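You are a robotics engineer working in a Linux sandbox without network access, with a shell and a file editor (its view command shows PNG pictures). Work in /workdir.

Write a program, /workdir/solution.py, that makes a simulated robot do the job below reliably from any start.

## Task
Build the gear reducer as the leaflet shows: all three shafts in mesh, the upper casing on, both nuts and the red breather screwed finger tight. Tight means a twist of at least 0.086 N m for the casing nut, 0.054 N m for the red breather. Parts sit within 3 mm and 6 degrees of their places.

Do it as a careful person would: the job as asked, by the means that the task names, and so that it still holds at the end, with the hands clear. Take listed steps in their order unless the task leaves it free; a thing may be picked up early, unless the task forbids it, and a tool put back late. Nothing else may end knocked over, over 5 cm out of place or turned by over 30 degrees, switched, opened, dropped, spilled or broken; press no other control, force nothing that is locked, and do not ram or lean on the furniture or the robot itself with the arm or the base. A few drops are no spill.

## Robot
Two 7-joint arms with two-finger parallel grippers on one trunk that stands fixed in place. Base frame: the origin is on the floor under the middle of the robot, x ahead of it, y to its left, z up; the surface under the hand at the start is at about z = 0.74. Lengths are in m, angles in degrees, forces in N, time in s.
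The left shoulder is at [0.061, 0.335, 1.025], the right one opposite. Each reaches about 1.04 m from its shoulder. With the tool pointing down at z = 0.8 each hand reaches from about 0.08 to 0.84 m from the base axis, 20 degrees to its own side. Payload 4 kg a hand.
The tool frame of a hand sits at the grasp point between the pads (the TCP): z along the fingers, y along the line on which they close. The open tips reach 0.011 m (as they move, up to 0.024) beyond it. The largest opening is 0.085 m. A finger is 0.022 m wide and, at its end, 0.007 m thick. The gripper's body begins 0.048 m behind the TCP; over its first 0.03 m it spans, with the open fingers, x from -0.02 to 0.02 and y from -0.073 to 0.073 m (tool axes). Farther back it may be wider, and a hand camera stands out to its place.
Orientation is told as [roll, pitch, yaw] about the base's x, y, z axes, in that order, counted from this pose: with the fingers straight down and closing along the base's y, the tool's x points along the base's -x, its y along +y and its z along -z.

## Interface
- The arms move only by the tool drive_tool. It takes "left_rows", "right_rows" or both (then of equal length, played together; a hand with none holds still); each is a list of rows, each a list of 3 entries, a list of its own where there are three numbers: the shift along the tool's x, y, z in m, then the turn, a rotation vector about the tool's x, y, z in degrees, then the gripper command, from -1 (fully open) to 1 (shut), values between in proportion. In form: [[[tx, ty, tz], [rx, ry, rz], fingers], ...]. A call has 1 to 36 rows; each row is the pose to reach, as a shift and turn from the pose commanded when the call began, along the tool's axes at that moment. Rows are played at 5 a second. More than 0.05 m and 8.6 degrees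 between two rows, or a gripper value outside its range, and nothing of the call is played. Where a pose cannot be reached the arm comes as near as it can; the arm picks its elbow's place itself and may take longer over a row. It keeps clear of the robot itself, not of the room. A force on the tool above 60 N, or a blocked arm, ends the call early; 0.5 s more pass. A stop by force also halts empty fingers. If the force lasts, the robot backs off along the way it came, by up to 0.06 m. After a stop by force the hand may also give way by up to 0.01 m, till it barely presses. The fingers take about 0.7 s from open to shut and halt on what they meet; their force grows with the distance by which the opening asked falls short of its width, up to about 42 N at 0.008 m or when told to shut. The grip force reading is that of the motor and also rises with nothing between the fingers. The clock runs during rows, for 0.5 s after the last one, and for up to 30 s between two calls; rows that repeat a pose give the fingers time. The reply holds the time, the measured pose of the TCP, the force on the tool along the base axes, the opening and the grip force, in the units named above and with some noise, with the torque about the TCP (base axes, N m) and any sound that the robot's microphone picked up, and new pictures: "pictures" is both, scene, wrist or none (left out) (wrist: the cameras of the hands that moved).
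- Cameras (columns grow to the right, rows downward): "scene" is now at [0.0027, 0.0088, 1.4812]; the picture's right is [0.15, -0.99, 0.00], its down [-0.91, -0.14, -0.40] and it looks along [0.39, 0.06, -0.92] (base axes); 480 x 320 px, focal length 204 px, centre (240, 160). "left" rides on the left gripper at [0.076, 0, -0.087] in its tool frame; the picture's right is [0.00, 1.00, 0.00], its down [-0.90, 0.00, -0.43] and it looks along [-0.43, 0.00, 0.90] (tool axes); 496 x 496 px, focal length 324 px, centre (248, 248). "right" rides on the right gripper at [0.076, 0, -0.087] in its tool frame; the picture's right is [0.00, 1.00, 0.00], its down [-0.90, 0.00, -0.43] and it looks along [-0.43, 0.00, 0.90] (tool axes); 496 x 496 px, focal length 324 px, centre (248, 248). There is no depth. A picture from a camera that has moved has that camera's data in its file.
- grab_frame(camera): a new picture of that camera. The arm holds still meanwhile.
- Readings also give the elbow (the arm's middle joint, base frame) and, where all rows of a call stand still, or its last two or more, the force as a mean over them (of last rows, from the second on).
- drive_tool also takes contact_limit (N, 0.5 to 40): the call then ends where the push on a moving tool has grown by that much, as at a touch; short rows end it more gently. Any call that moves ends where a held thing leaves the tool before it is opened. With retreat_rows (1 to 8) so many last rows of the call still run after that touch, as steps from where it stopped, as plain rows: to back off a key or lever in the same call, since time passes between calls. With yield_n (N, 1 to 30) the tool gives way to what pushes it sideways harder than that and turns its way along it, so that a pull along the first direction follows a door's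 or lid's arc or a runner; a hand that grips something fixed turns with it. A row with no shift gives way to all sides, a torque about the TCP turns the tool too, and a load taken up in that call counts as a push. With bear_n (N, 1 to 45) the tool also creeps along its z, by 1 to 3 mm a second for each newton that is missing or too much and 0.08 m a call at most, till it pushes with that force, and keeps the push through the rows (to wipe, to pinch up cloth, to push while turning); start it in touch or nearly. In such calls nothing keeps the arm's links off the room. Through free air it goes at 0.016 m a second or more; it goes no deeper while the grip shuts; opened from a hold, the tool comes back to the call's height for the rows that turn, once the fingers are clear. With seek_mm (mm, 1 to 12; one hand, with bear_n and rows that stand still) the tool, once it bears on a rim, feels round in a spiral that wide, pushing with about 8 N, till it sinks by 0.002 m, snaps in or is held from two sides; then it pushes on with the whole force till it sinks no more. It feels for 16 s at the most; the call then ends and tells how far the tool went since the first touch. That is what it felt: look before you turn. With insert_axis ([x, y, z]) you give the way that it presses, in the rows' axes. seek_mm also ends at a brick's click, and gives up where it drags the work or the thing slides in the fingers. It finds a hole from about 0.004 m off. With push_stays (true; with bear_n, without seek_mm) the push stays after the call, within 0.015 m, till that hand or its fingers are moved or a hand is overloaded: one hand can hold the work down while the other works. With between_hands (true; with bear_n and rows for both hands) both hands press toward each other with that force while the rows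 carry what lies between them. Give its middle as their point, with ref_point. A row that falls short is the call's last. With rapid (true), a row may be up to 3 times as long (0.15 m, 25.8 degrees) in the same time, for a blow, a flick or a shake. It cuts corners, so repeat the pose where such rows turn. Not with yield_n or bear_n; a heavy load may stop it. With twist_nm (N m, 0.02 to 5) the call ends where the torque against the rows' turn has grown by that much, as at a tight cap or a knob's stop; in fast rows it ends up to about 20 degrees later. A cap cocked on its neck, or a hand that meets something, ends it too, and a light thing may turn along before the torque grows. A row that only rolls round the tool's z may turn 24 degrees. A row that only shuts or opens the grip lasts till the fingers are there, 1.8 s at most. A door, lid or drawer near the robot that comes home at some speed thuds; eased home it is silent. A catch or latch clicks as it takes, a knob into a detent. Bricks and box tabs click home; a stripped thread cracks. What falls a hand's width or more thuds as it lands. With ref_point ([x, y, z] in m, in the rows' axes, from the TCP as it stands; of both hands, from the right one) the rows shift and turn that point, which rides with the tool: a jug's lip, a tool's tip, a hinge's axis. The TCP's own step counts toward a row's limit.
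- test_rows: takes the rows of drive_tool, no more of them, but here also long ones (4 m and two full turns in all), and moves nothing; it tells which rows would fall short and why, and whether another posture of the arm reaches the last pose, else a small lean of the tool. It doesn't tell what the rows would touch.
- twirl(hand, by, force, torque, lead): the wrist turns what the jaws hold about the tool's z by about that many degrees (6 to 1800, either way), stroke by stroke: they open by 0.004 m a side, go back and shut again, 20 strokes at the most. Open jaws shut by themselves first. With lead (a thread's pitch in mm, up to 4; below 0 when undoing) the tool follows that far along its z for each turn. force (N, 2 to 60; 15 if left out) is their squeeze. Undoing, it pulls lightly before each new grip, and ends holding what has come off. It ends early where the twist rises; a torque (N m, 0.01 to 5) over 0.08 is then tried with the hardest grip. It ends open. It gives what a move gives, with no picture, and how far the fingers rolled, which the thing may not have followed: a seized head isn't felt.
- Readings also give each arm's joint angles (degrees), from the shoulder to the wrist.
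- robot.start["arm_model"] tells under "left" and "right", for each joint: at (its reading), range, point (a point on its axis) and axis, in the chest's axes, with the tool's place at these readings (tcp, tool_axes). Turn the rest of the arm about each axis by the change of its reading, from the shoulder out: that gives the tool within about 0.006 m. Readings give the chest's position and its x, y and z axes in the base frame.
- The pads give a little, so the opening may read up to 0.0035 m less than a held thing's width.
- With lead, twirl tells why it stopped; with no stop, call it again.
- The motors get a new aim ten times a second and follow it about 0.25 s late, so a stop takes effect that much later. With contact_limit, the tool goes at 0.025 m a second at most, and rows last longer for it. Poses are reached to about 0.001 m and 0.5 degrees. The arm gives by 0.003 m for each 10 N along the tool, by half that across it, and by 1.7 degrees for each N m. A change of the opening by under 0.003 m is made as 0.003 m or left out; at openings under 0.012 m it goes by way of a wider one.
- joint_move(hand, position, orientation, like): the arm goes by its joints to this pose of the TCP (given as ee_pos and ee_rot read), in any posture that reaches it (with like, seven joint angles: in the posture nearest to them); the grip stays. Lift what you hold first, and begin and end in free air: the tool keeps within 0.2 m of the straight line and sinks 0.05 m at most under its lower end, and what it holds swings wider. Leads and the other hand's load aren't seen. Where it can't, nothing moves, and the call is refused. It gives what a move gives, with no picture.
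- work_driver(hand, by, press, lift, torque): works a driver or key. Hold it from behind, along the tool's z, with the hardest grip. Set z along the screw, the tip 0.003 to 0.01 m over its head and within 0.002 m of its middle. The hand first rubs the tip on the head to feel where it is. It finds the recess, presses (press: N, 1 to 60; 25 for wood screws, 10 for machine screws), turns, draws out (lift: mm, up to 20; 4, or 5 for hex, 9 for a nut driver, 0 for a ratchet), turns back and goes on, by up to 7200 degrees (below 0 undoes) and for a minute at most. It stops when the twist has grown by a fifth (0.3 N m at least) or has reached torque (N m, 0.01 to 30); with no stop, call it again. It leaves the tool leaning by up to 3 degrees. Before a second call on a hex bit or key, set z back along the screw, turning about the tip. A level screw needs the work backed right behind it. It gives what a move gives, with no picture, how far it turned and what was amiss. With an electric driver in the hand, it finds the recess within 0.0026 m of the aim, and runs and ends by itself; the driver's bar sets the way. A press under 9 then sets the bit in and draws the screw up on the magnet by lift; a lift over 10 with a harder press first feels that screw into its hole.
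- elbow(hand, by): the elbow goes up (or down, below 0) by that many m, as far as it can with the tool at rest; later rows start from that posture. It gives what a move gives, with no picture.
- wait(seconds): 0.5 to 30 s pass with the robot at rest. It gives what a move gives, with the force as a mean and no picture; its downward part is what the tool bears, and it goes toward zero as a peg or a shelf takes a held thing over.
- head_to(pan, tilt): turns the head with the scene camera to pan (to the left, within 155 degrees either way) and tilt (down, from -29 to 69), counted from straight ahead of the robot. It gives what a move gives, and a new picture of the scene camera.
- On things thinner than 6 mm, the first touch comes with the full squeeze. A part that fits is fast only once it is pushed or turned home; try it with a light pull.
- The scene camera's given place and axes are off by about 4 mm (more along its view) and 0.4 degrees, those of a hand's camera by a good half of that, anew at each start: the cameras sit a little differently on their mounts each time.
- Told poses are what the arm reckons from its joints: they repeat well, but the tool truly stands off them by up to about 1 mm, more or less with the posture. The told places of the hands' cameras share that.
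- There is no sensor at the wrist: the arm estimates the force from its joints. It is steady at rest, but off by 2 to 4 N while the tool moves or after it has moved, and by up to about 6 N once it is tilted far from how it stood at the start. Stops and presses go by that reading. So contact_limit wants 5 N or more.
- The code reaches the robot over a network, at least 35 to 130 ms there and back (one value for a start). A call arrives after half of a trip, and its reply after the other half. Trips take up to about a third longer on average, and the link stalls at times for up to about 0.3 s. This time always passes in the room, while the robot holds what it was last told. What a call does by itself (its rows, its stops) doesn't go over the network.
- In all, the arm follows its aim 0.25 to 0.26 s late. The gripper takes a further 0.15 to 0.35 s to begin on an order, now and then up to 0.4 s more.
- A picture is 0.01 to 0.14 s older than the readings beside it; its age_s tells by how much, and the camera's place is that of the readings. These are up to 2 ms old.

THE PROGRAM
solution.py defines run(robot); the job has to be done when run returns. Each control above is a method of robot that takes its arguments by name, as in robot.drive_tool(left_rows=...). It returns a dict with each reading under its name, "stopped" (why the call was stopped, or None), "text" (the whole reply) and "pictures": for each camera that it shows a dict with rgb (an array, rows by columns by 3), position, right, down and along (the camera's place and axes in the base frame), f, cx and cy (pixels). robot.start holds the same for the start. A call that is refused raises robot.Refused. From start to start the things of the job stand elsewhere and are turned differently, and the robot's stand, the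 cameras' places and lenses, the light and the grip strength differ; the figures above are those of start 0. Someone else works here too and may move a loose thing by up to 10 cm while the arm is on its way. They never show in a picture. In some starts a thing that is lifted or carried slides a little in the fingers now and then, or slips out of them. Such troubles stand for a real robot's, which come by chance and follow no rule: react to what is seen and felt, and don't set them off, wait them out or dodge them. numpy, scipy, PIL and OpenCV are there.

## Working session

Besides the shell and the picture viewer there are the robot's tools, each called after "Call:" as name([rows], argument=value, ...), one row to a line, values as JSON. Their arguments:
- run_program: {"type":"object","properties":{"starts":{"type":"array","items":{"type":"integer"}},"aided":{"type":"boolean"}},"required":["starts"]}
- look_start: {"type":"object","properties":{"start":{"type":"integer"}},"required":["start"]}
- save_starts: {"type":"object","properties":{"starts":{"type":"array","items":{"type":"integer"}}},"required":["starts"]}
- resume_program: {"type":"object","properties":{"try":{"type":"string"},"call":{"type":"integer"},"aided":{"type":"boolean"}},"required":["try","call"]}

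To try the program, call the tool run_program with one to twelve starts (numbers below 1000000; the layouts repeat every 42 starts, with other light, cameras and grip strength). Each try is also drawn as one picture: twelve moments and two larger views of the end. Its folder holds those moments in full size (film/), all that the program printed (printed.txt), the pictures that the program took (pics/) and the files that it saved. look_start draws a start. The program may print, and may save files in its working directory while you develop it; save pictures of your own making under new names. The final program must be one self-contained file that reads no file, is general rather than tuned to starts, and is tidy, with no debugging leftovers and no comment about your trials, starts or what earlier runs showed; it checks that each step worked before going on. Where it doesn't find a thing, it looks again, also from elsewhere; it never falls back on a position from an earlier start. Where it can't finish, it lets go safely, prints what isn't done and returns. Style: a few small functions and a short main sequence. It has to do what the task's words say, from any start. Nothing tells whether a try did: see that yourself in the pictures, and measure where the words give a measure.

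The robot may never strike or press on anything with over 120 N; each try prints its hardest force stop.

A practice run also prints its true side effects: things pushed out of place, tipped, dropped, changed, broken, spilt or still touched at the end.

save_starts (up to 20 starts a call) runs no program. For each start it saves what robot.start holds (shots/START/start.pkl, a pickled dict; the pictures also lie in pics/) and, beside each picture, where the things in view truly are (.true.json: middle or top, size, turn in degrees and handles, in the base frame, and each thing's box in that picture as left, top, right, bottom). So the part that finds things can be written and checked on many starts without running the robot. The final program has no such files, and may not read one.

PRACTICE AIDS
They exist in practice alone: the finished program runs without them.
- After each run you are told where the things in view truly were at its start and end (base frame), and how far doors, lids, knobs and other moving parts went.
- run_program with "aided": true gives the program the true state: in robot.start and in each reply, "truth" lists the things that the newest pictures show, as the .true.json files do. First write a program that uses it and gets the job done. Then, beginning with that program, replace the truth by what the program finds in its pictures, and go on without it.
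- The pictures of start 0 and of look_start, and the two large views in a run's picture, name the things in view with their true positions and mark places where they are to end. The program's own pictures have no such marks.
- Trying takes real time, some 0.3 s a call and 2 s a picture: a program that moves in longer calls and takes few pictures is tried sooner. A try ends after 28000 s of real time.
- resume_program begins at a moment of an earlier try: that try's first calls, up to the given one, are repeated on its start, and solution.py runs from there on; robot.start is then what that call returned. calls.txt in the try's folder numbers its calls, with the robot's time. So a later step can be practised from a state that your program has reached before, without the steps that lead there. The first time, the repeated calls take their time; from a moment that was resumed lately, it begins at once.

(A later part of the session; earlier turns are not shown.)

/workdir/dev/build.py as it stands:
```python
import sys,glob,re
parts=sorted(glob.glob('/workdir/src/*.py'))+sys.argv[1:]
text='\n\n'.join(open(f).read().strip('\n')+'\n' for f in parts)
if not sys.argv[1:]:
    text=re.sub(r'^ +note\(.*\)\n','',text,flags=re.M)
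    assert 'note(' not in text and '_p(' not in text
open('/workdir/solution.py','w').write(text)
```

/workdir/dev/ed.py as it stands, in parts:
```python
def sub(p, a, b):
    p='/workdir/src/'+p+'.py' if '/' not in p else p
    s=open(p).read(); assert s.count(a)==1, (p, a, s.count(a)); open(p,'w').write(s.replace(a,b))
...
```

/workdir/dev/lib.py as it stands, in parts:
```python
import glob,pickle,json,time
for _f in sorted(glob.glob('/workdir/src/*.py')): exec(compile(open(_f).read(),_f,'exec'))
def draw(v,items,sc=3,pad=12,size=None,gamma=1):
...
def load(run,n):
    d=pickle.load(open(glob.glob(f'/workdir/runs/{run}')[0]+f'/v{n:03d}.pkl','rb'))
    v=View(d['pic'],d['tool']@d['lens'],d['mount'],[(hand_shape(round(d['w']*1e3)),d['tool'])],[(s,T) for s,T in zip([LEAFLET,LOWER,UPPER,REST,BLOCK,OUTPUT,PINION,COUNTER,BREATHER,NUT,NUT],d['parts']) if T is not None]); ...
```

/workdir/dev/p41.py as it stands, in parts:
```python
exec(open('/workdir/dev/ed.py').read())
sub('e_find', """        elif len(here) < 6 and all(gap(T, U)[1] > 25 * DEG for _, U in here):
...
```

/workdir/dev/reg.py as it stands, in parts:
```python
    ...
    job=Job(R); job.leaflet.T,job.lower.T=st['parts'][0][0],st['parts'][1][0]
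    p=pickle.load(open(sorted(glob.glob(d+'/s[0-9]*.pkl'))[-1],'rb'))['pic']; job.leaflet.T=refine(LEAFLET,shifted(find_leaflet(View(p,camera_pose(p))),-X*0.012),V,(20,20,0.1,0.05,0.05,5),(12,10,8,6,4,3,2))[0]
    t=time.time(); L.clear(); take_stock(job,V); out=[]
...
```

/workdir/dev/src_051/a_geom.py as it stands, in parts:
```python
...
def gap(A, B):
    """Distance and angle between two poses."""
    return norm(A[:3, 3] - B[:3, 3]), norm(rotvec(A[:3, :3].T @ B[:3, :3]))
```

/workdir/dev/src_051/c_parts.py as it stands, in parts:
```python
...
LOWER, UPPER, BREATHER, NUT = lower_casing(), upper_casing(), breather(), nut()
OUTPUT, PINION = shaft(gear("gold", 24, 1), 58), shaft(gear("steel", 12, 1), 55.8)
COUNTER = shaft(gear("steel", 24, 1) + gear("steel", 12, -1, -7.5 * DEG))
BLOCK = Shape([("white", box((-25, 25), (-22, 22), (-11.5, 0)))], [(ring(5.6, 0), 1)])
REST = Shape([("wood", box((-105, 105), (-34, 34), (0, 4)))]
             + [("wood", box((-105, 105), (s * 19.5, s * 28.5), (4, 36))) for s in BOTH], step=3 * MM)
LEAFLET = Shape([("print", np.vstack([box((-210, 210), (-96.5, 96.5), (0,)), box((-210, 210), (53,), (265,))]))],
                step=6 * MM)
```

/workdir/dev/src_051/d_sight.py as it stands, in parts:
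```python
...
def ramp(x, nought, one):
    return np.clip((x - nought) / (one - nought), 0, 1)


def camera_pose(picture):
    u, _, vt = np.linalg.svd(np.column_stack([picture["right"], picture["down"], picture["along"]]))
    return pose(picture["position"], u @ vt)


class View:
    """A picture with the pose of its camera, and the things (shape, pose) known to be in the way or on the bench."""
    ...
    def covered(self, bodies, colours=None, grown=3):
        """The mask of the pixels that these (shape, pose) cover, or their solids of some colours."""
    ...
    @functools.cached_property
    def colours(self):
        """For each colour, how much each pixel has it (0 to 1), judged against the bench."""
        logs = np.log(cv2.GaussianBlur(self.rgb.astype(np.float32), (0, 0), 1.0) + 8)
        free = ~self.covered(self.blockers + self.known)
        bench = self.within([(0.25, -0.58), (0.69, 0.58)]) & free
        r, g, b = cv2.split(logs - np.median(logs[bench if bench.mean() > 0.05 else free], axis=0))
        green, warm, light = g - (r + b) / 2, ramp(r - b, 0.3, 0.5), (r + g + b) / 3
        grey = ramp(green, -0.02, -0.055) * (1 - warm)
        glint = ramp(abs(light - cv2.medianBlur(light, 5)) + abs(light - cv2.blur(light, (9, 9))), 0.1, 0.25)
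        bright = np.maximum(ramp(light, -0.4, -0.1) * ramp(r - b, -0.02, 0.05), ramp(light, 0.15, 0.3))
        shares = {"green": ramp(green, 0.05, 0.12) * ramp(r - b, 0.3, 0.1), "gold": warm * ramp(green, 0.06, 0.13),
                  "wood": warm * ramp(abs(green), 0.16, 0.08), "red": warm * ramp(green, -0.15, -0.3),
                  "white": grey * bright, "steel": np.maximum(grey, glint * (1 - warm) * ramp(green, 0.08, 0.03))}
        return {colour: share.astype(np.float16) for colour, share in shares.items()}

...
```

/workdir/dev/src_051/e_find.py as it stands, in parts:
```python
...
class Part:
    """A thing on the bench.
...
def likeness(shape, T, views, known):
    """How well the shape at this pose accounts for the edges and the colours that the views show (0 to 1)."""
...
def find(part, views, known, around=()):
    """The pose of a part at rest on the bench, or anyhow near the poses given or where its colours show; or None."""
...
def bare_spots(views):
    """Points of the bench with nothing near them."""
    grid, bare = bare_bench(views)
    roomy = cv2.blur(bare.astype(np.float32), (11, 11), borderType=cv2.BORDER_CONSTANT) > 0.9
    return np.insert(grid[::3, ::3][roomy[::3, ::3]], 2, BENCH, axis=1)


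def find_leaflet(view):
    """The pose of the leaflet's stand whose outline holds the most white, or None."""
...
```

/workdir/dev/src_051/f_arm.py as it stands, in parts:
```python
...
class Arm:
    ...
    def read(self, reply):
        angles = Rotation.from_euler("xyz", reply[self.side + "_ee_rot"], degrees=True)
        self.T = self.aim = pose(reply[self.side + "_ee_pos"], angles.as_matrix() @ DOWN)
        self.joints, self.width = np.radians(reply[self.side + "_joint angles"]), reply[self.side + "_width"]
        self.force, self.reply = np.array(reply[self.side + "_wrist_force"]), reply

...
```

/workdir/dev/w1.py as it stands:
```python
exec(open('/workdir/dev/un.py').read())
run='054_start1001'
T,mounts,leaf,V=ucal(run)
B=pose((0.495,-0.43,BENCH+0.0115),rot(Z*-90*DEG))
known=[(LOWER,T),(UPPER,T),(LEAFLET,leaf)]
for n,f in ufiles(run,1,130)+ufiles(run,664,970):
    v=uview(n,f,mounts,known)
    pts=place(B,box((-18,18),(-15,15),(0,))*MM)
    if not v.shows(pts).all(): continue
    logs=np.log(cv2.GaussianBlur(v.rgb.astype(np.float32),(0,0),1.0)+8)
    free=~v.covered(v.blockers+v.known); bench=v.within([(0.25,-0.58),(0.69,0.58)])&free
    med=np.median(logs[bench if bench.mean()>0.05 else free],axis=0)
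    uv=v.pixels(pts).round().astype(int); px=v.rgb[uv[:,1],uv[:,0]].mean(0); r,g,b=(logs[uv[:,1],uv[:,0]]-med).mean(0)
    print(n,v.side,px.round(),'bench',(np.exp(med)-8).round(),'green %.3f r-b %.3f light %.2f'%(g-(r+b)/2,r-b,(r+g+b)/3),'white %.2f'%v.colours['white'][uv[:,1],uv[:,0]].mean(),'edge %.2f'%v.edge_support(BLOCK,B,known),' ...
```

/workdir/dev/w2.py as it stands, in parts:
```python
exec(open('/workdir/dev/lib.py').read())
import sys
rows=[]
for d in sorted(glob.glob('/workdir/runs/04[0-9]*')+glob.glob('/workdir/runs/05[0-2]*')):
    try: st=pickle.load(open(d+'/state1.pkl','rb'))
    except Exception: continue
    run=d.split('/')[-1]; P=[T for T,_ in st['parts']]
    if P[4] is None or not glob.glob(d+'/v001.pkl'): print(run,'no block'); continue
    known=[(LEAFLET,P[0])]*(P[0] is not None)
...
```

```bash
cd /workdir && cat dev/ed.py && ls src && cat > dev/e_glare.py <<'E'
exec(open('/workdir/dev/ed.py').read())
import glob
f=[x for x in glob.glob('/workdir/src/*.py') if 'def colours' in open(x).read()][0]
n=f.split('/')[-1][:-3]
sub(n,'''        logs = np.log(cv2.GaussianBlur(self.rgb.astype(np.float32), (0, 0), 1.0) + 8)
        free = ~self.covered(self.blockers + self.known)
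''','''        smooth = cv2.GaussianBlur(self.rgb.astype(np.float32), (0, 0), 1.0)
        logs, free = np.log(smooth + 8), ~self.covered(self.blockers + self.known)
''')
sub(n,'''        shares = {"green"''','''        overexposed = ramp(smooth.max(2), 238, 250) * ramp(light, 0.1, 0.2) * (1 - warm)
        shares = {"green"''')
sub(n,'''                  "white": grey * bright, "steel": np.maximum''','''                  "white": np.maximum(grey * bright, overexposed),
                  "steel": np.maximum''')
E
python3 dev/e_glare.py && diff -r src dev/src_051; python3 dev/w1.py
cat > dev/w3.py <<'E'
import sys,glob,pickle,json,time
src=sys.argv[1]
exec(open('/workdir/dev/lib.py').read().replace('/workdir/src/',f'/workdir/{src}/'))
for d in sorted(glob.glob('/workdir/runs/04[0-9]*')+glob.glob('/workdir/runs/05[0-2]*')):
    try: st=pickle.load(open(d+'/state1.pkl','rb'))
    except Exception: continue
    run=d.split('/')[-1]; P=[T for T,_ in st['parts']]
    if not glob.glob(d+'/v001.pkl'): continue
    p=pickle.load(open(sorted(glob.glob(d+'/s[0-9]*.pkl'))[0],'rb'))['pic']; leaf=find_leaflet(View(p,camera_pose(p)))
    V=[]
    for n in range(1,19):
        v=load(run,n); v.mount=st['arms'][v.d['side']=='right'][0]; V.append(v)
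    known=[(s,T) for s,T in zip([LEAFLET,LOWER,UPPER,REST],P) if T is not None]
    T=find(Part('b',BLOCK),V,known)
    print(run,'leaf',None if leaf is None else np.round((leaf-P[0])[:2,3]*1e3).tolist(),'block',None if T is None else (round(gap(T,P[4])[0]*1e3,1),round(float(likeness(BLOCK,T,V,known)),2)),'spots',len(bare_spots(V)),flush=True)
E
(OMP_NUM_THREADS=1 python3 dev/w3.py dev/src_051 > dev/w3_old.txt 2>&1 &) ; OMP_NUM_THREADS=1 python3 dev/w3.py src > dev/w3_new.txt 2>&1; sleep 15; paste dev/w3_old.txt <(cut -d' ' -f2- dev/w3_new.txt)
```

```text
def sub(p, a, b):
    p='/workdir/src/'+p+'.py' if '/' not in p else p
    s=open(p).read(); assert s.count(a)==1, (p, a, s.count(a)); open(p,'w').write(s.replace(a,b))
def func(p, name, new):
    """replace top-level def/class `name` (or 'Class.method') by new text"""
    import ast
    p='/workdir/src/'+p+'.py'
    s=open(p).read(); body=ast.parse(s).body
    for n in name.split('.'):
        node=next(x for x in body if getattr(x,'name',None)==n); body=getattr(node,'body',[])
    L=s.split('\n'); a=min([node.lineno]+[d.lineno for d in node.decorator_list])-1
    if new.strip(): L[a:node.end_lineno]=new.strip('\n').split('\n')
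    else: L[a:node.end_lineno+(1 if '.' in name else 2)]=[]
    open(p,'w').write('\n'.join(L))
a_geom.py
b_shape.py
c_parts.py
d_sight.py
e_find.py
f_arm.py
g_plan.py
h_steps.py
diff -r src/d_sight.py dev/src_051/d_sight.py
69,70c69,70
<         smooth = cv2.GaussianBlur(self.rgb.astype(np.float32), (0, 0), 1.0)
<         logs, free = np.log(smooth + 8), ~self.covered(self.blockers + self.known)
---
>         logs = np.log(cv2.GaussianBlur(self.rgb.astype(np.float32), (0, 0), 1.0) + 8)
>         free = ~self.covered(self.blockers + self.known)
77d76
<         overexposed = ramp(smooth.max(2), 238, 250) * ramp(light, 0.1, 0.2) * (1 - warm)
80,81c79
<                   "white": np.maximum(grey * bright, overexposed),
<                   "steel": np.maximum(grey, glint * (1 - warm) * ramp(green, 0.08, 0.03))}
---
>                   "white": grey * bright, "steel": np.maximum(grey, glint * (1 - warm) * ramp(green, 0.08, 0.03))}
62 right [254. 248. 239.] bench [177. 172. 154.] green -0.032 r-b -0.070 light 0.38 white 1.00 edge 0.53 col 0.74
65 right [255. 238. 228.] bench [162. 159. 141.] green -0.062 r-b -0.023 light 0.43 white 1.00 edge 0.63 col 0.91
69 right [255. 239. 228.] bench [164. 163. 144.] green -0.066 r-b -0.019 light 0.41 white 1.00 edge 0.74 col 0.88
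724 right [255. 251. 236.] bench [170. 167. 149.] green -0.021 r-b -0.049 light 0.41 white 1.00 edge 0.79 col 0.85
783 right [255. 240. 231.] bench [172. 168. 150.] green -0.051 r-b -0.034 light 0.38 white 1.00 edge 0.50 col 0.83
786 right [255. 241. 230.] bench [179. 174. 156.] green -0.042 r-b -0.033 light 0.34 white 1.00 edge 0.55 col 0.73
839 right [254. 255. 254.] bench [189. 184. 165.] green -0.037 r-b -0.129 light 0.34 white 1.00 edge 0.48 col 0.72
842 right [253. 232. 222.] bench [165. 161. 144.] green -0.063 r-b -0.000 light 0.39 white 1.00 edge 0.64 col 0.88
845 right [255. 255. 246.] bench [187. 183. 164.] green -0.021 r-b -0.092 light 0.34 white 1.00 edge 0.63 col 0.76
899 right [255. 242. 230.] bench [167. 163. 145.] green -0.044 r-b -0.031 light 0.41 white 1.00 edge 0.75 col 0.88
960 right [255. 244. 235.] bench [176. 171. 154.] green -0.041 r-b -0.049 light 0.37 white 1.00 edge 0.44 col 0.80
963 right [255. 255. 252.] bench [196. 191. 172.] green -0.032 r-b -0.119 light 0.30 white 1.00 edge 0.43 col 0.73
Traceback (most recent call last):	(most recent call last):
  File "/workdir/dev/w3.py", line 14, in <module>	 File "/workdir/dev/w3.py", line 14, in <module>
    T=find(Part('b',BLOCK),V,known)	   T=find(Part('b',BLOCK),V,known)
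  File "/workdir/dev/src_051/e_find.py", line 240, in find	 File "/workdir/src/e_find.py", line 240, in find
    note('likeness', part.name, [round(float(r[0]), 2) for r in results])	   note('likeness', part.name, [round(float(r[0]), 2) for r in results])
NameError: name 'note' is not defined. Did you mean: 'None'?	name 'note' is not defined. Did you mean: 'None'?
```

```bash
cd /workdir && sed -i '2a def note(*a): pass' dev/w3.py && (OMP_NUM_THREADS=1 python3 dev/w3.py dev/src_051 > dev/w3_old.txt 2>&1 &) ; cd /workdir; OMP_NUM_THREADS=1 python3 dev/w3.py src > dev/w3_new.txt 2>&1; sleep 15; paste dev/w3_old.txt <(cut -d' ' -f2- dev/w3_new.txt)
```

```text
040_start134 leaf [-5.0, 1.0] block (np.float64(0.0), 0.76) spots 425	leaf [-5.0, 1.0] block (np.float64(0.0), 0.76) spots 425
040_start135 leaf [6.0, 15.0] block (np.float64(0.0), 0.6) spots 353	leaf [6.0, 15.0] block (np.float64(0.0), 0.66) spots 353
040_start136 leaf [10.0, 1.0] block (np.float64(0.0), 0.71) spots 427	leaf [10.0, 1.0] block (np.float64(0.0), 0.75) spots 427
040_start137 leaf [-2.0, -7.0] block (np.float64(0.0), 0.64) spots 456	leaf [-2.0, -7.0] block (np.float64(0.0), 0.69) spots 456
040_start138 leaf [-2.0, -1.0] block (np.float64(0.0), 0.61) spots 388	leaf [-2.0, -1.0] block (np.float64(0.0), 0.62) spots 388
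040_start139 leaf [3.0, 3.0] block (np.float64(0.0), 0.77) spots 387	leaf [3.0, 3.0] block (np.float64(0.0), 0.78) spots 387
041_start140 leaf [3.0, -5.0] block (np.float64(0.0), 0.65) spots 486	leaf [3.0, -5.0] block (np.float64(0.0), 0.67) spots 486
041_start141 leaf [-10.0, 9.0] block (np.float64(0.0), 0.77) spots 418	leaf [-10.0, 9.0] block (np.float64(0.0), 0.77) spots 418
041_start142 leaf [10.0, -13.0] block (np.float64(0.0), 0.63) spots 456	leaf [10.0, -13.0] block (np.float64(0.0), 0.65) spots 456
041_start143 leaf [-3.0, -9.0] block (np.float64(0.0), 0.67) spots 391	leaf [-3.0, -9.0] block (np.float64(0.0), 0.67) spots 391
041_start144 leaf [-1.0, -1.0] block (np.float64(0.0), 0.63) spots 415	leaf [-1.0, -1.0] block (np.float64(0.0), 0.63) spots 415
041_start145 leaf [3.0, 13.0] block (np.float64(0.0), 0.77) spots 351	leaf [3.0, 13.0] block (np.float64(0.0), 0.77) spots 351
043_start146 leaf [4.0, -4.0] block (np.float64(0.0), 0.62) spots 449	leaf [4.0, -4.0] block (np.float64(0.0), 0.62) spots 449
043_start147 leaf [7.0, -7.0] block (np.float64(0.0), 0.75) spots 410	leaf [7.0, -7.0] block (np.float64(0.0), 0.75) spots 410
043_start148 leaf [18.0, 1.0] block (np.float64(0.0), 0.68) spots 444	leaf [18.0, 1.0] block (np.float64(0.0), 0.68) spots 444
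043_start149 leaf [4.0, 4.0] block (np.float64(0.0), 0.6) spots 468	leaf [4.0, 4.0] block (np.float64(0.0), 0.6) spots 468
043_start150 leaf [5.0, 1.0] block (np.float64(0.0), 0.73) spots 468	leaf [5.0, 1.0] block (np.float64(0.0), 0.73) spots 468
043_start151 leaf [6.0, -1.0] block (np.float64(0.0), 0.7) spots 425	leaf [6.0, -1.0] block (np.float64(0.0), 0.7) spots 425
045_start72 leaf [-4.0, -5.0] block (np.float64(0.0), 0.69) spots 442	leaf [-4.0, -5.0] block (np.float64(0.0), 0.69) spots 442
045_start73 leaf [3.0, 2.0] block (np.float64(0.0), 0.7) spots 408	leaf [3.0, 2.0] block (np.float64(0.0), 0.7) spots 408
045_start74 leaf [1.0, -3.0] block (np.float64(0.0), 0.72) spots 368	leaf [1.0, -3.0] block (np.float64(0.0), 0.72) spots 368
045_start75 leaf [-1.0, 7.0] block (np.float64(0.0), 0.68) spots 523	leaf [-1.0, 7.0] block (np.float64(0.0), 0.68) spots 523
045_start76 leaf [-7.0, 0.0] block (np.float64(0.0), 0.65) spots 519	leaf [-7.0, 0.0] block (np.float64(0.0), 0.65) spots 519
045_start77 leaf [10.0, -4.0] block (np.float64(0.0), 0.75) spots 389	leaf [10.0, -4.0] block (np.float64(0.0), 0.75) spots 389
046_start152 leaf [6.0, -8.0] block (np.float64(0.0), 0.65) spots 390	leaf [6.0, -8.0] block (np.float64(0.0), 0.65) spots 390
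046_start153 leaf [15.0, 0.0] block (np.float64(0.0), 0.62) spots 480	leaf [15.0, 0.0] block (np.float64(0.0), 0.62) spots 480
046_start154 leaf [7.0, -6.0] block (np.float64(0.0), 0.64) spots 435	leaf [7.0, -6.0] block (np.float64(0.0), 0.64) spots 435
046_start155 leaf [5.0, -1.0] block (np.float64(0.0), 0.7) spots 401	leaf [5.0, -1.0] block (np.float64(0.0), 0.7) spots 401
046_start156 leaf [12.0, -5.0] block (np.float64(0.0), 0.69) spots 447	leaf [12.0, -5.0] block (np.float64(0.0), 0.69) spots 447
046_start157 leaf [4.0, 2.0] block (np.float64(0.0), 0.68) spots 390	leaf [4.0, 2.0] block (np.float64(0.0), 0.68) spots 390
047_start158 leaf [19.0, 21.0] block (np.float64(0.0), 0.68) spots 373	leaf [19.0, 21.0] block (np.float64(0.0), 0.69) spots 373
047_start159 leaf [7.0, -1.0] block (np.float64(0.0), 0.7) spots 508	leaf [7.0, -1.0] block (np.float64(0.0), 0.7) spots 508
047_start160 leaf [8.0, 3.0] block (np.float64(0.0), 0.65) spots 502	leaf [8.0, 3.0] block (np.float64(0.0), 0.65) spots 502
047_start161 leaf [1.0, 2.0] block (np.float64(0.0), 0.75) spots 377	leaf [1.0, 2.0] block (np.float64(0.0), 0.75) spots 377
047_start168 leaf [2.0, 5.0] block (np.float64(0.0), 0.64) spots 451	leaf [2.0, 5.0] block (np.float64(0.0), 0.64) spots 451
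047_start169 leaf [10.0, -3.0] block (np.float64(0.0), 0.66) spots 371	leaf [10.0, -3.0] block (np.float64(0.0), 0.66) spots 371
048_start170 leaf [-7.0, -0.0] block (np.float64(0.0), 0.58) spots 427	leaf [-7.0, -0.0] block (np.float64(0.0), 0.58) spots 427
048_start171 leaf [7.0, -5.0] block (np.float64(0.0), 0.61) spots 519	leaf [7.0, -5.0] block (np.float64(0.0), 0.61) spots 519
048_start172 leaf [14.0, 8.0] block None spots 486	leaf [14.0, 8.0] block (np.float64(1.0), 0.56) spots 484
048_start173 leaf [9.0, 4.0] block (np.float64(0.0), 0.72) spots 396	leaf [9.0, 4.0] block (np.float64(0.0), 0.72) spots 396
048_start174 leaf [-2.0, 7.0] block (np.float64(0.0), 0.67) spots 352	leaf [-2.0, 7.0] block (np.float64(0.0), 0.67) spots 352
048_start175 leaf [1.0, 8.0] block (np.float64(0.0), 0.68) spots 449	leaf [1.0, 8.0] block (np.float64(0.0), 0.69) spots 449
049_start176 leaf [4.0, 2.0] block (np.float64(0.0), 0.71) spots 424	leaf [4.0, 2.0] block (np.float64(0.0), 0.71) spots 424
049_start177 leaf [8.0, -12.0] block (np.float64(0.0), 0.59) spots 344	leaf [8.0, -12.0] block (np.float64(0.0), 0.65) spots 343
049_start178 leaf [8.0, 1.0] block (np.float64(0.0), 0.76) spots 409	leaf [8.0, 1.0] block (np.float64(0.0), 0.76) spots 409
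049_start179 leaf [4.0, -2.0] block (np.float64(0.0), 0.72) spots 430	leaf [4.0, -2.0] block (np.float64(0.0), 0.72) spots 430
049_start180 leaf [21.0, -11.0] block (np.float64(0.0), 0.62) spots 398	leaf [21.0, -11.0] block (np.float64(0.0), 0.62) spots 398
049_start181 leaf [9.0, -2.0] block (np.float64(0.0), 0.74) spots 378	leaf [9.0, -2.0] block (np.float64(0.0), 0.75) spots 378
050_start182 leaf [3.0, 7.0] block (np.float64(0.0), 0.68) spots 487	leaf [3.0, 7.0] block (np.float64(0.0), 0.68) spots 487
050_start183 leaf [7.0, 1.0] block (np.float64(0.0), 0.62) spots 426	leaf [7.0, 1.0] block (np.float64(0.0), 0.75) spots 426
050_start184 leaf [-4.0, 11.0] block (np.float64(0.0), 0.66) spots 472	leaf [-4.0, 11.0] block (np.float64(0.0), 0.66) spots 472
050_start185 leaf [2.0, -4.0] block (np.float64(0.0), 0.67) spots 390	leaf [2.0, -4.0] block (np.float64(0.0), 0.67) spots 390
050_start186 leaf [11.0, 4.0] block (np.float64(0.0), 0.69) spots 413	leaf [11.0, 4.0] block (np.float64(0.0), 0.69) spots 413
050_start187 leaf [7.0, -5.0] block (np.float64(0.0), 0.74) spots 345	leaf [7.0, -5.0] block (np.float64(0.0), 0.76) spots 345
051_start188 leaf [5.0, -4.0] block (np.float64(0.0), 0.61) spots 462	leaf [5.0, -4.0] block (np.float64(0.0), 0.61) spots 462
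051_start189 leaf [-2.0, -13.0] block (np.float64(0.0), 0.76) spots 409	leaf [-2.0, -13.0] block (np.float64(0.0), 0.76) spots 409
051_start190 leaf [8.0, 8.0] block (np.float64(0.0), 0.65) spots 444	leaf [8.0, 8.0] block (np.float64(0.0), 0.65) spots 444
051_start191 leaf [2.0, 3.0] block (np.float64(0.0), 0.59) spots 493	leaf [2.0, 3.0] block (np.float64(0.0), 0.62) spots 493
051_start192 leaf [13.0, 6.0] block (np.float64(0.0), 0.7) spots 476	leaf [13.0, 6.0] block (np.float64(0.0), 0.71) spots 476
051_start193 leaf [3.0, -1.0] block (np.float64(0.0), 0.69) spots 429	leaf [3.0, -1.0] block (np.float64(0.0), 0.69) spots 429
052_start194 leaf [-0.0, 1.0] block (np.float64(0.0), 0.65) spots 405	leaf [-0.0, 1.0] block (np.float64(0.0), 0.65) spots 405
052_start195 leaf [-3.0, 10.0] block (np.float64(0.0), 0.6) spots 480	leaf [-3.0, 10.0] block (np.float64(0.0), 0.63) spots 480
052_start196 leaf [7.0, -1.0] block (np.float64(0.0), 0.6) spots 445	leaf [7.0, -1.0] block (np.float64(0.0), 0.61) spots 445
052_start197 leaf [18.0, 2.0] block (np.float64(0.0), 0.8) spots 409	leaf [18.0, 2.0] block (np.float64(0.0), 0.8) spots 409
052_start198 leaf None block (np.float64(0.0), 0.7) spots 453	leaf [15.0, -4.0] block (np.float64(0.0), 0.7) spots 453
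052_start199 leaf [15.0, -4.0] block (np.float64(0.0), 0.69) spots 404	leaf [15.0, -4.0] block (np.float64(0.0), 0.69) spots 404
```

```bash
cd /workdir && cat > dev/w4.py <<'E'
import sys,glob,pickle,json,time
def note(*a): pass
exec(open('/workdir/dev/lib.py').read())
SH=[LEAFLET,LOWER,UPPER,REST,BLOCK,OUTPUT,PINION,COUNTER,BREATHER,NUT,NUT]
G={'as is':(1,1,1),'bright warm':(1.2,1.13,1.03),'bright cold':(1.03,1.13,1.2),'dark':(0.65,0.65,0.65)}
runs=sorted(glob.glob('/workdir/runs/04[0-9]*')+glob.glob('/workdir/runs/05[0-2]*'))
out=[]
for d in runs[int(sys.argv[1])::2]:
    try: st=pickle.load(open(d+'/state1.pkl','rb'))
    except Exception: continue
    run=d.split('/')[-1]; P=[T for T,_ in st['parts']]
    if not glob.glob(d+'/v001.pkl') or any(T is None for T in P): continue
    for g,k in G.items():
        V=[]
        for n in range(1,19):
            v=load(run,n); v.mount=st['arms'][v.d['side']=='right'][0]; v.rgb=np.clip(v.rgb*np.array(k),0,255).astype(np.uint8); V.append(v)
        r=[float(likeness(SH[i],P[i],V,[(s,T) for j,(s,T) in enumerate(zip(SH,P)) if j!=i])) for i in range(1,11)]
        out.append((run,g,r))
pickle.dump(out,open(f'/workdir/dev/w4_{sys.argv[1]}.pkl','wb'))
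E
(OMP_NUM_THREADS=1 python3 dev/w4.py 0 &) ; OMP_NUM_THREADS=1 python3 dev/w4.py 1; while pgrep -f w4.py >/dev/null -a && pgrep -f "python3 dev/w4.py 0" | grep -qv $$; do sleep 3; [ -f dev/w4_0.pkl ] && break; done; python3 - <<'E'
import pickle,numpy as np
o=sum([pickle.load(open(f'/workdir/dev/w4_{i}.pkl','rb')) for i in (0,1)],[])
N='lower upper rest block output pinion counter breather nut nut'.split()
for g in ['as is','bright warm','bright cold','dark']:
    R=[x for x in o if x[1]==g]; A=np.array([x[2] for x in R]); print(g,len(R))
    for i,n in enumerate(N):
        k=np.argsort(A[:,i])[:3]; print('   ',n,'median %.2f'%np.median(A[:,i]),[(R[j][0][9:],round(float(A[j,i]),2)) for j in k])
E
```

```text
as is 66
    lower median 0.57 [('173', 0.49), ('196', 0.51), ('156', 0.51)]
    upper median 0.66 [('177', 0.39), ('174', 0.42), ('135', 0.56)]
    rest median 0.55 [('196', 0.46), ('188', 0.47), ('168', 0.47)]
    block median 0.68 [('172', 0.51), ('170', 0.58), ('149', 0.6)]
    output median 0.40 [('182', 0.3), ('178', 0.34), ('196', 0.34)]
    pinion median 0.44 [('191', 0.35), ('153', 0.37), ('196', 0.37)]
    counter median 0.41 [('188', 0.3), ('182', 0.32), ('74', 0.33)]
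    breather median 0.47 [('172', 0.37), ('169', 0.4), ('175', 0.41)]
    nut median 0.57 [('171', 0.45), ('172', 0.48), ('149', 0.5)]
    nut median 0.53 [('182', 0.37), ('140', 0.43), ('198', 0.44)]
bright warm 66
    lower median 0.57 [('173', 0.49), ('196', 0.51), ('156', 0.52)]
    upper median 0.66 [('177', 0.4), ('174', 0.42), ('135', 0.56)]
    rest median 0.53 [('196', 0.44), ('188', 0.44), ('168', 0.47)]
    block median 0.67 [('172', 0.52), ('171', 0.58), ('191', 0.58)]
    output median 0.40 [('182', 0.3), ('151', 0.34), ('196', 0.34)]
    pinion median 0.44 [('191', 0.35), ('196', 0.37), ('153', 0.38)]
    counter median 0.42 [('188', 0.3), ('182', 0.32), ('74', 0.34)]
    breather median 0.46 [('172', 0.38), ('175', 0.4), ('169', 0.4)]
    nut median 0.57 [('171', 0.46), ('172', 0.47), ('149', 0.51)]
    nut median 0.53 [('182', 0.38), ('140', 0.43), ('143', 0.45)]
bright cold 66
    lower median 0.57 [('173', 0.49), ('196', 0.51), ('156', 0.52)]
    upper median 0.66 [('177', 0.39), ('174', 0.42), ('135', 0.56)]
    rest median 0.56 [('196', 0.47), ('188', 0.47), ('168', 0.48)]
    block median 0.69 [('172', 0.56), ('170', 0.59), ('149', 0.61)]
    output median 0.40 [('182', 0.31), ('196', 0.34), ('151', 0.34)]
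    pinion median 0.44 [('191', 0.35), ('153', 0.37), ('196', 0.38)]
    counter median 0.42 [('188', 0.3), ('182', 0.32), ('196', 0.33)]
    breather median 0.47 [('172', 0.38), ('169', 0.4), ('175', 0.41)]
    nut median 0.57 [('171', 0.46), ('172', 0.48), ('149', 0.51)]
    nut median 0.53 [('182', 0.38), ('140', 0.43), ('198', 0.45)]
dark 66
    lower median 0.56 [('173', 0.48), ('196', 0.5), ('156', 0.5)]
    upper median 0.64 [('177', 0.38), ('174', 0.41), ('135', 0.55)]
    rest median 0.55 [('196', 0.46), ('188', 0.46), ('168', 0.47)]
    block median 0.66 [('172', 0.24), ('177', 0.56), ('170', 0.56)]
    output median 0.38 [('182', 0.29), ('185', 0.32), ('196', 0.32)]
    pinion median 0.43 [('191', 0.35), ('153', 0.36), ('73', 0.37)]
    counter median 0.40 [('188', 0.29), ('182', 0.31), ('74', 0.33)]
    breather median 0.46 [('172', 0.37), ('169', 0.39), ('175', 0.4)]
    nut median 0.56 [('171', 0.44), ('172', 0.47), ('149', 0.5)]
    nut median 0.52 [('182', 0.36), ('140', 0.41), ('198', 0.44)]
```

```bash
cd /workdir && cp solution.py dev/final_candidate_054.py && python3 dev/build.py && cp -r src dev/src_055 && diff solution.py dev/final_candidate_054.py; awk 'length>120' solution.py | wc -l; grep -c -E "note\(|truth|pickle" solution.py; python3 -c "import solution"
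```

```text
364,365c364,365
<         smooth = cv2.GaussianBlur(self.rgb.astype(np.float32), (0, 0), 1.0)
<         logs, free = np.log(smooth + 8), ~self.covered(self.blockers + self.known)
---
>         logs = np.log(cv2.GaussianBlur(self.rgb.astype(np.float32), (0, 0), 1.0) + 8)
>         free = ~self.covered(self.blockers + self.known)
372d371
<         overexposed = ramp(smooth.max(2), 238, 250) * ramp(light, 0.1, 0.2) * (1 - warm)
375,376c374
<                   "white": np.maximum(grey * bright, overexposed),
<                   "steel": np.maximum(grey, glint * (1 - warm) * ramp(green, 0.08, 0.03))}
---
>                   "white": grey * bright, "steel": np.maximum(grey, glint * (1 - warm) * ramp(green, 0.08, 0.03))}
0
0
```

Call:
run_program(starts=[7010,7101,7190,7321,7410,7541])

```text
start 7010: the program ran to its end; ended at 1886 s after 851 calls; force stops 0; side effects: none; picture: runs/055_start7010/film.png
truly, at the start (base frame, m): output shaft middle [0.626, 0.146, 0.762], turned -109.0 degrees; countershaft middle [0.33, 0.3, 0.772], turned 172.0 degrees; pinion shaft middle [0.443, 0.47, 0.782], turned -87.0 degrees; upper casing middle [0.581, -0.184, 0.764], turned -120.0 degrees; red breather middle [0.267, -0.227, 0.75], turned 48.0 degrees; shaft rest middle [0.461, 0.393, 0.758], turned -87.0 degrees; plug block middle [0.395, -0.23, 0.746], turned -90.0 degrees; leaflet middle [0.825, 0.054, 0.873], turned -91.0 degrees
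truly, at the end (base frame, m): output shaft middle [0.445, 0.055, 0.794], turned -90.0 degrees; pinion shaft middle [0.416, 0.145, 0.794], turned -90.0 degrees; upper casing middle [0.431, 0.092, 0.818], turned -90.0 degrees; casing nut middle [0.43, 0.192, 0.821], turned 27.0 degrees; casing nut middle [0.43, -0.008, 0.821], turned 76.0 degrees; red breather middle [0.431, 0.078, 0.848], turned -30.0 degrees; shaft rest middle [0.461, 0.393, 0.758], turned -87.0 degrees
the countershaft is not in its seat
the left arm: stopped in row 4 (left hand): the held thing left the tool
the countershaft is not in its seat
the right arm: stopped in row 6 (right hand): the held thing left the tool
the left arm: stopped in row 29 (left hand): the held thing left the tool
The gear reducer is built.

start 7101: the program ran to its end; ended at 1430 s after 580 calls; force stops 0; side effects: none; picture: runs/055_start7101/film.png
truly, at the start (base frame, m): output shaft middle [0.595, 0.126, 0.762], turned -80.0 degrees; countershaft middle [0.291, 0.148, 0.772], turned 77.0 degrees; pinion shaft middle [0.408, 0.299, 0.782], turned -82.0 degrees; upper casing middle [0.282, -0.085, 0.764], turned -96.0 degrees; casing nut middle [0.485, -0.375, 0.745], turned 68.0 degrees; casing nut middle [0.272, -0.368, 0.745], turned 92.0 degrees; red breather middle [0.537, -0.07, 0.75], turned -92.0 degrees; shaft rest middle [0.433, 0.224, 0.758], turned -82.0 degrees; plug block middle [0.395, -0.38, 0.746], turned -90.0 degrees
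truly, at the end (base frame, m): upper casing middle [0.43, -0.058, 0.818], turned -90.0 degrees; plug block middle [0.396, -0.38, 0.746], turned -90.0 degrees
the upper casing is not where it was
the right arm: stopped in row 6 (right hand): the held thing left the tool
The gear reducer is built.

start 7190: the program ran to its end; ended at 1341 s after 635 calls; force stops 0; side effects: none; picture: runs/055_start7190/film.png
truly, at the start (base frame, m): output shaft middle [0.592, 0.15, 0.762], turned 102.0 degrees; countershaft middle [0.388, 0.115, 0.772], turned 16.0 degrees; pinion shaft middle [0.575, 0.392, 0.782], turned -95.0 degrees; upper casing middle [0.576, -0.303, 0.764], turned 87.0 degrees; casing nut middle [0.392, 0.039, 0.745], turned 160.0 degrees; casing nut middle [0.36, -0.317, 0.745], turned -119.0 degrees; red breather middle [0.777, -0.204, 0.75], turned 131.0 degrees; plug block middle [0.495, -0.33, 0.746], turned -90.0 degrees; shaft rest middle [0.582, 0.313, 0.758], turned -95.0 degrees
truly, at the end (base frame, m): upper casing middle [0.53, -0.008, 0.818], turned -90.0 degrees; red breather middle [0.495, -0.329, 0.758], turned -46.0 degrees; plug block middle [0.495, -0.33, 0.746], turned -90.0 degrees; shaft rest middle [0.582, 0.313, 0.758], turned -95.0 degrees
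the right arm: stopped in row 11 (right hand): the held thing left the tool
the right arm: stopped in row 24 (right hand): the held thing left the tool
the right arm: it fell short
the right arm: it fell short
the right arm: it fell short
the right arm: it fell short
the right arm: it fell short
the right arm: it fell short
the right arm: it fell short
the right arm: it fell short
the right arm: it fell short
the right arm: it fell short
the right arm: it fell short
the right arm: it fell short
the right arm: it fell short
the right arm: it fell short
the right arm: it fell short
the right arm: it fell short
Not done: red breather

start 7321: the program ran to its end; ended at 1393 s after 548 calls; force stops 0; side effects: none; picture: runs/055_start7321/film.png
truly, at the start (base frame, m): output shaft middle [0.383, 0.222, 0.762], turned 61.0 degrees; countershaft middle [0.613, 0.181, 0.772], turned 4.0 degrees; pinion shaft middle [0.578, 0.415, 0.782], turned -85.0 degrees; upper casing middle [0.67, -0.243, 0.764], turned -56.0 degrees; casing nut middle [0.682, 0.049, 0.745], turned 53.0 degrees; casing nut middle [0.345, -0.253, 0.745], turned 122.0 degrees; red breather middle [0.413, -0.088, 0.75], turned 16.0 degrees; shaft rest middle [0.598, 0.338, 0.758], turned -85.0 degrees; plug block middle [0.495, -0.28, 0.746], turned -90.0 degrees
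truly, at the end (base frame, m): output shaft middle [0.546, 0.005, 0.794], turned -90.0 degrees; pinion shaft middle [0.517, 0.095, 0.794], turned -90.0 degrees; upper casing middle [0.531, 0.042, 0.818], turned -90.0 degrees; casing nut middle [0.53, 0.142, 0.821], turned 6.0 degrees; plug block middle [0.495, -0.28, 0.746], turned -90.0 degrees; shaft rest middle [0.598, 0.338, 0.758], turned -85.0 degrees
the countershaft is not where it was
the casing nut has shifted in the fingers
The gear reducer is built.

start 7410: the program ran to its end; ended at 1430 s after 571 calls; force stops 0; side effects: none; picture: runs/055_start7410/film.png
truly, at the start (base frame, m): output shaft middle [0.58, 0.162, 0.762], turned -139.0 degrees; countershaft middle [0.295, 0.078, 0.772], turned 21.0 degrees; pinion shaft middle [0.425, 0.477, 0.782], turned -105.0 degrees; upper casing middle [0.493, -0.193, 0.764], turned -88.0 degrees; casing nut middle [0.663, -0.1, 0.745], turned 47.0 degrees; casing nut middle [0.586, 0.086, 0.745], turned 14.0 degrees; red breather middle [0.272, -0.035, 0.75], turned -103.0 degrees; shaft rest middle [0.418, 0.398, 0.758], turned -105.0 degrees; plug block middle [0.395, -0.23, 0.746], turned -90.0 degrees
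truly, at the end (base frame, m): output shaft middle [0.445, 0.055, 0.794], turned -90.0 degrees; pinion shaft middle [0.416, 0.145, 0.794], turned -90.0 degrees; upper casing middle [0.43, 0.092, 0.818], turned -90.0 degrees; casing nut middle [0.43, 0.192, 0.821], turned -1.0 degrees; casing nut middle [0.43, -0.008, 0.821], turned 30.0 degrees; red breather middle [0.43, 0.078, 0.848], turned -34.0 degrees; shaft rest middle [0.418, 0.398, 0.758], turned -105.0 degrees
the right arm: stopped in row 23 (right hand): the held thing left the tool
the left arm: stopped in row 6 (left hand): the held thing left the tool
The gear reducer is built.

start 7541: the program ran to its end; ended at 1318 s after 476 calls; force stops 0; side effects: none; picture: runs/055_start7541/film.png
truly, at the start (base frame, m): output shaft middle [0.329, -0.081, 0.762], turned 22.0 degrees; countershaft middle [0.658, 0.27, 0.772], turned 124.0 degrees; pinion shaft middle [0.426, 0.279, 0.782], turned -68.0 degrees; upper casing middle [0.627, -0.119, 0.764], turned 64.0 degrees; casing nut middle [0.344, -0.216, 0.745], turned -33.0 degrees; casing nut middle [0.318, -0.027, 0.745], turned -160.0 degrees; red breather middle [0.305, -0.306, 0.75], turned -11.0 degrees; plug block middle [0.445, -0.38, 0.746], turned -90.0 degrees; shaft rest middle [0.467, 0.212, 0.758], turned -68.0 degrees; leaflet middle [0.862, -0.004, 0.873], turned -93.0 degrees
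truly, at the end (base frame, m): upper casing middle [0.48, -0.058, 0.818], turned -90.0 degrees; plug block middle [0.445, -0.38, 0.746], turned -90.0 degrees
the fingers missed the casing nut
The gear reducer is built.
```

View /workdir/runs/055_start7190/film.png

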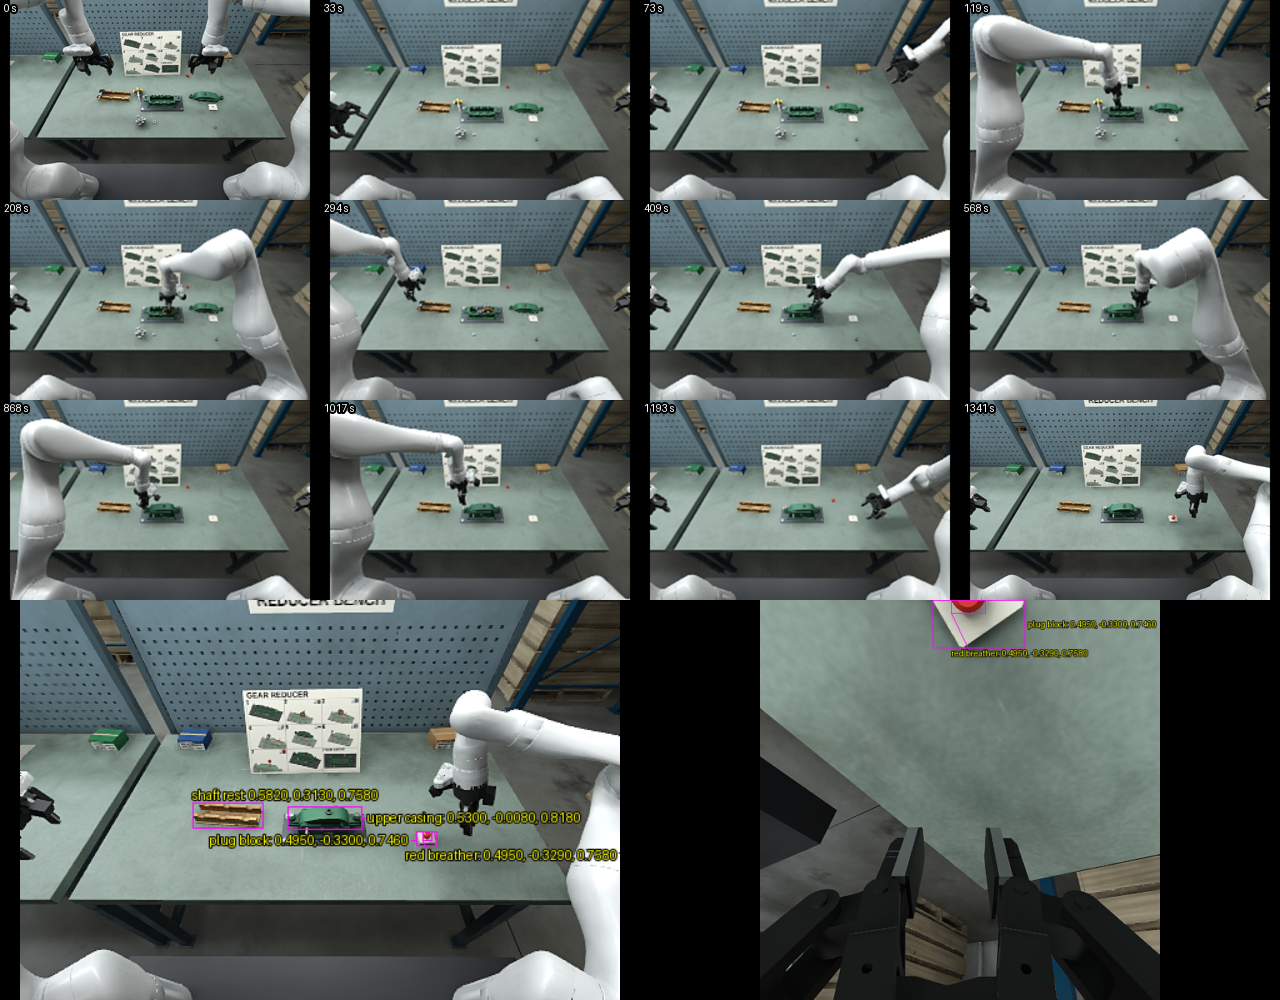

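```bash
cd /workdir && sed -n '470,640p' runs/055_start7190/calls.txt | paste - - - - | column -t | cut -c1-200; ls runs/055_start7190/pics | sort -n | tail -24 | tr '\n' ' '; cat dev/res.py
```

```text
535_right.json 535_right.png 538_right.json 538_right.png 541_right.json 541_right.png 544_right.json 544_right.png 547_right.json 547_right.png 551_right.json 551_right.png 554_right.json 554_right.png 557_right.json 557_right.png 560_right.json 560_right.png 564_right.json 564_right.png 570_right.json 570_right.png 573_right.json 573_right.png RESUME='/workdir/runs/041_start145/state6.pkl'bash: column: command not found
```

```bash
cd /workdir && sed -n '470,640p' runs/055_start7190/calls.txt | paste - - - - - | cut -c1-200; cp solution.py dev/final_candidate_055.py
```

```text
470 1130.9 s drive_tool	471 1131.7 s elbow	472 1132.8 s drive_tool	473 1133.7 s elbow	474 1140.5 s joint_move
475 1140.6 s test_rows	476 1145.0 s drive_tool	477 1145.7 s drive_tool	478 1145.8 s test_rows	479 1148.2 s drive_tool
480 1148.9 s drive_tool	481 1149.0 s test_rows	482 1151.3 s drive_tool	483 1152.1 s drive_tool	484 1152.2 s test_rows
485 1154.3 s drive_tool	486 1155.1 s drive_tool	487 1155.2 s test_rows	488 1157.7 s drive_tool	489 1158.5 s drive_tool
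490 1158.6 s test_rows	491 1161.0 s drive_tool	492 1161.7 s drive_tool	493 1161.8 s test_rows	494 1164.2 s drive_tool
495 1164.9 s drive_tool	496 1189.8 s test_rows	497 1192.8 s drive_tool	498 1193.5 s drive_tool	499 1193.6 s test_rows
500 1195.5 s drive_tool	501 1196.3 s drive_tool	502 1196.4 s test_rows	503 1198.5 s drive_tool	504 1199.3 s drive_tool
505 1199.4 s test_rows	506 1201.3 s drive_tool	507 1202.0 s drive_tool	508 1204.1 s test_rows	509 1209.7 s drive_tool
510 1211.1 s elbow	511 1211.8 s drive_tool	512 1213.6 s drive_tool	513 1214.5 s drive_tool	514 1216.5 s drive_tool
515 1218.0 s drive_tool	516 1219.3 s drive_tool	517 1220.0 s drive_tool	518 1220.6 s test_rows	519 1227.3 s drive_tool
520 1228.1 s drive_tool	521 1229.5 s drive_tool	522 1231.2 s drive_tool	523 1233.3 s drive_tool	524 1234.9 s drive_tool
525 1236.5 s drive_tool	526 1237.3 s elbow	527 1238.2 s drive_tool	528 1239.1 s elbow	529 1240.2 s drive_tool
530 1241.0 s elbow	531 1242.1 s wait	532 1243.1 s drive_tool	533 1243.9 s elbow	534 1244.8 s drive_tool
535 1245.7 s elbow	536 1246.8 s drive_tool	537 1247.7 s elbow	538 1248.7 s wait	539 1249.7 s drive_tool
540 1250.5 s elbow	541 1251.4 s drive_tool	542 1252.3 s elbow	543 1253.4 s drive_tool	544 1254.2 s elbow
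545 1255.3 s wait	546 1256.3 s drive_tool	547 1257.1 s elbow	548 1258.0 s drive_tool	549 1258.9 s elbow
550 1260.0 s drive_tool	551 1260.9 s elbow	552 1261.9 s wait	553 1262.9 s drive_tool	554 1263.7 s elbow
555 1264.7 s drive_tool	556 1265.5 s elbow	557 1266.6 s drive_tool	558 1267.5 s elbow	559 1268.5 s wait
560 1269.5 s drive_tool	561 1270.3 s elbow	562 1271.3 s drive_tool	563 1272.1 s elbow	564 1273.0 s drive_tool
565 1273.9 s elbow	566 1274.9 s wait	567 1275.9 s drive_tool	568 1276.7 s elbow	569 1277.7 s drive_tool
570 1278.5 s elbow	571 1279.6 s drive_tool	572 1280.5 s elbow	573 1281.5 s wait	574 1282.5 s drive_tool
575 1283.3 s elbow	576 1284.5 s drive_tool	577 1285.3 s elbow	578 1286.4 s drive_tool	579 1287.3 s elbow
580 1288.3 s wait	581 1289.3 s drive_tool	582 1290.1 s elbow	583 1291.1 s drive_tool	584 1291.9 s elbow
585 1293.0 s drive_tool	586 1293.9 s elbow	587 1294.9 s wait	588 1295.9 s drive_tool	589 1296.7 s elbow
590 1297.7 s drive_tool	591 1298.5 s elbow	592 1299.6 s drive_tool	593 1300.5 s elbow	594 1301.5 s wait
595 1302.5 s drive_tool	596 1303.3 s elbow	597 1304.3 s drive_tool	598 1305.1 s elbow	599 1306.0 s drive_tool
600 1306.9 s elbow	601 1307.9 s wait	602 1308.9 s drive_tool	603 1309.7 s elbow	604 1310.7 s drive_tool
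605 1311.5 s elbow	606 1312.6 s drive_tool	607 1313.5 s elbow	608 1314.5 s wait	609 1315.5 s drive_tool
610 1316.3 s elbow	611 1317.5 s drive_tool	612 1318.3 s elbow	613 1319.6 s drive_tool	614 1320.5 s elbow
615 1321.5 s wait	616 1322.5 s drive_tool	617 1323.3 s elbow	618 1324.5 s drive_tool	619 1325.3 s elbow
620 1326.6 s drive_tool	621 1327.5 s elbow	622 1328.5 s wait	623 1329.5 s drive_tool	624 1330.3 s elbow
625 1331.3 s drive_tool	626 1332.1 s elbow	627 1333.2 s drive_tool	628 1334.1 s elbow	629 1335.1 s wait
630 1336.1 s drive_tool	631 1336.9 s elbow	632 1338.1 s drive_tool	633 1338.9 s elbow	634 1340.2 s drive_tool
635 1341.1 s elbow				
```

```bash
cd /workdir && cat > solution.py <<'E'
import numpy as np
def show(r):
    print(r['text'][:900].replace('\n',' | ')); print()
def run(robot):
    r=robot.start; show(r)
    print(r.get('arm_model',{}).get('right'))
    f=1-2*0.031/0.085
    for name,rows in (('back',[[[0,0,-0.015*k],[0,0,0],f] for k in (1,2,3)]),):
        print(name); print(robot.test_rows(right_rows=rows)['text'])
        show(robot.drive_tool(right_rows=rows))
    show(robot.elbow(hand='right',by=0.2))
    show(robot.elbow(hand='right',by=-0.05))
E
```

```text
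(no output)
```

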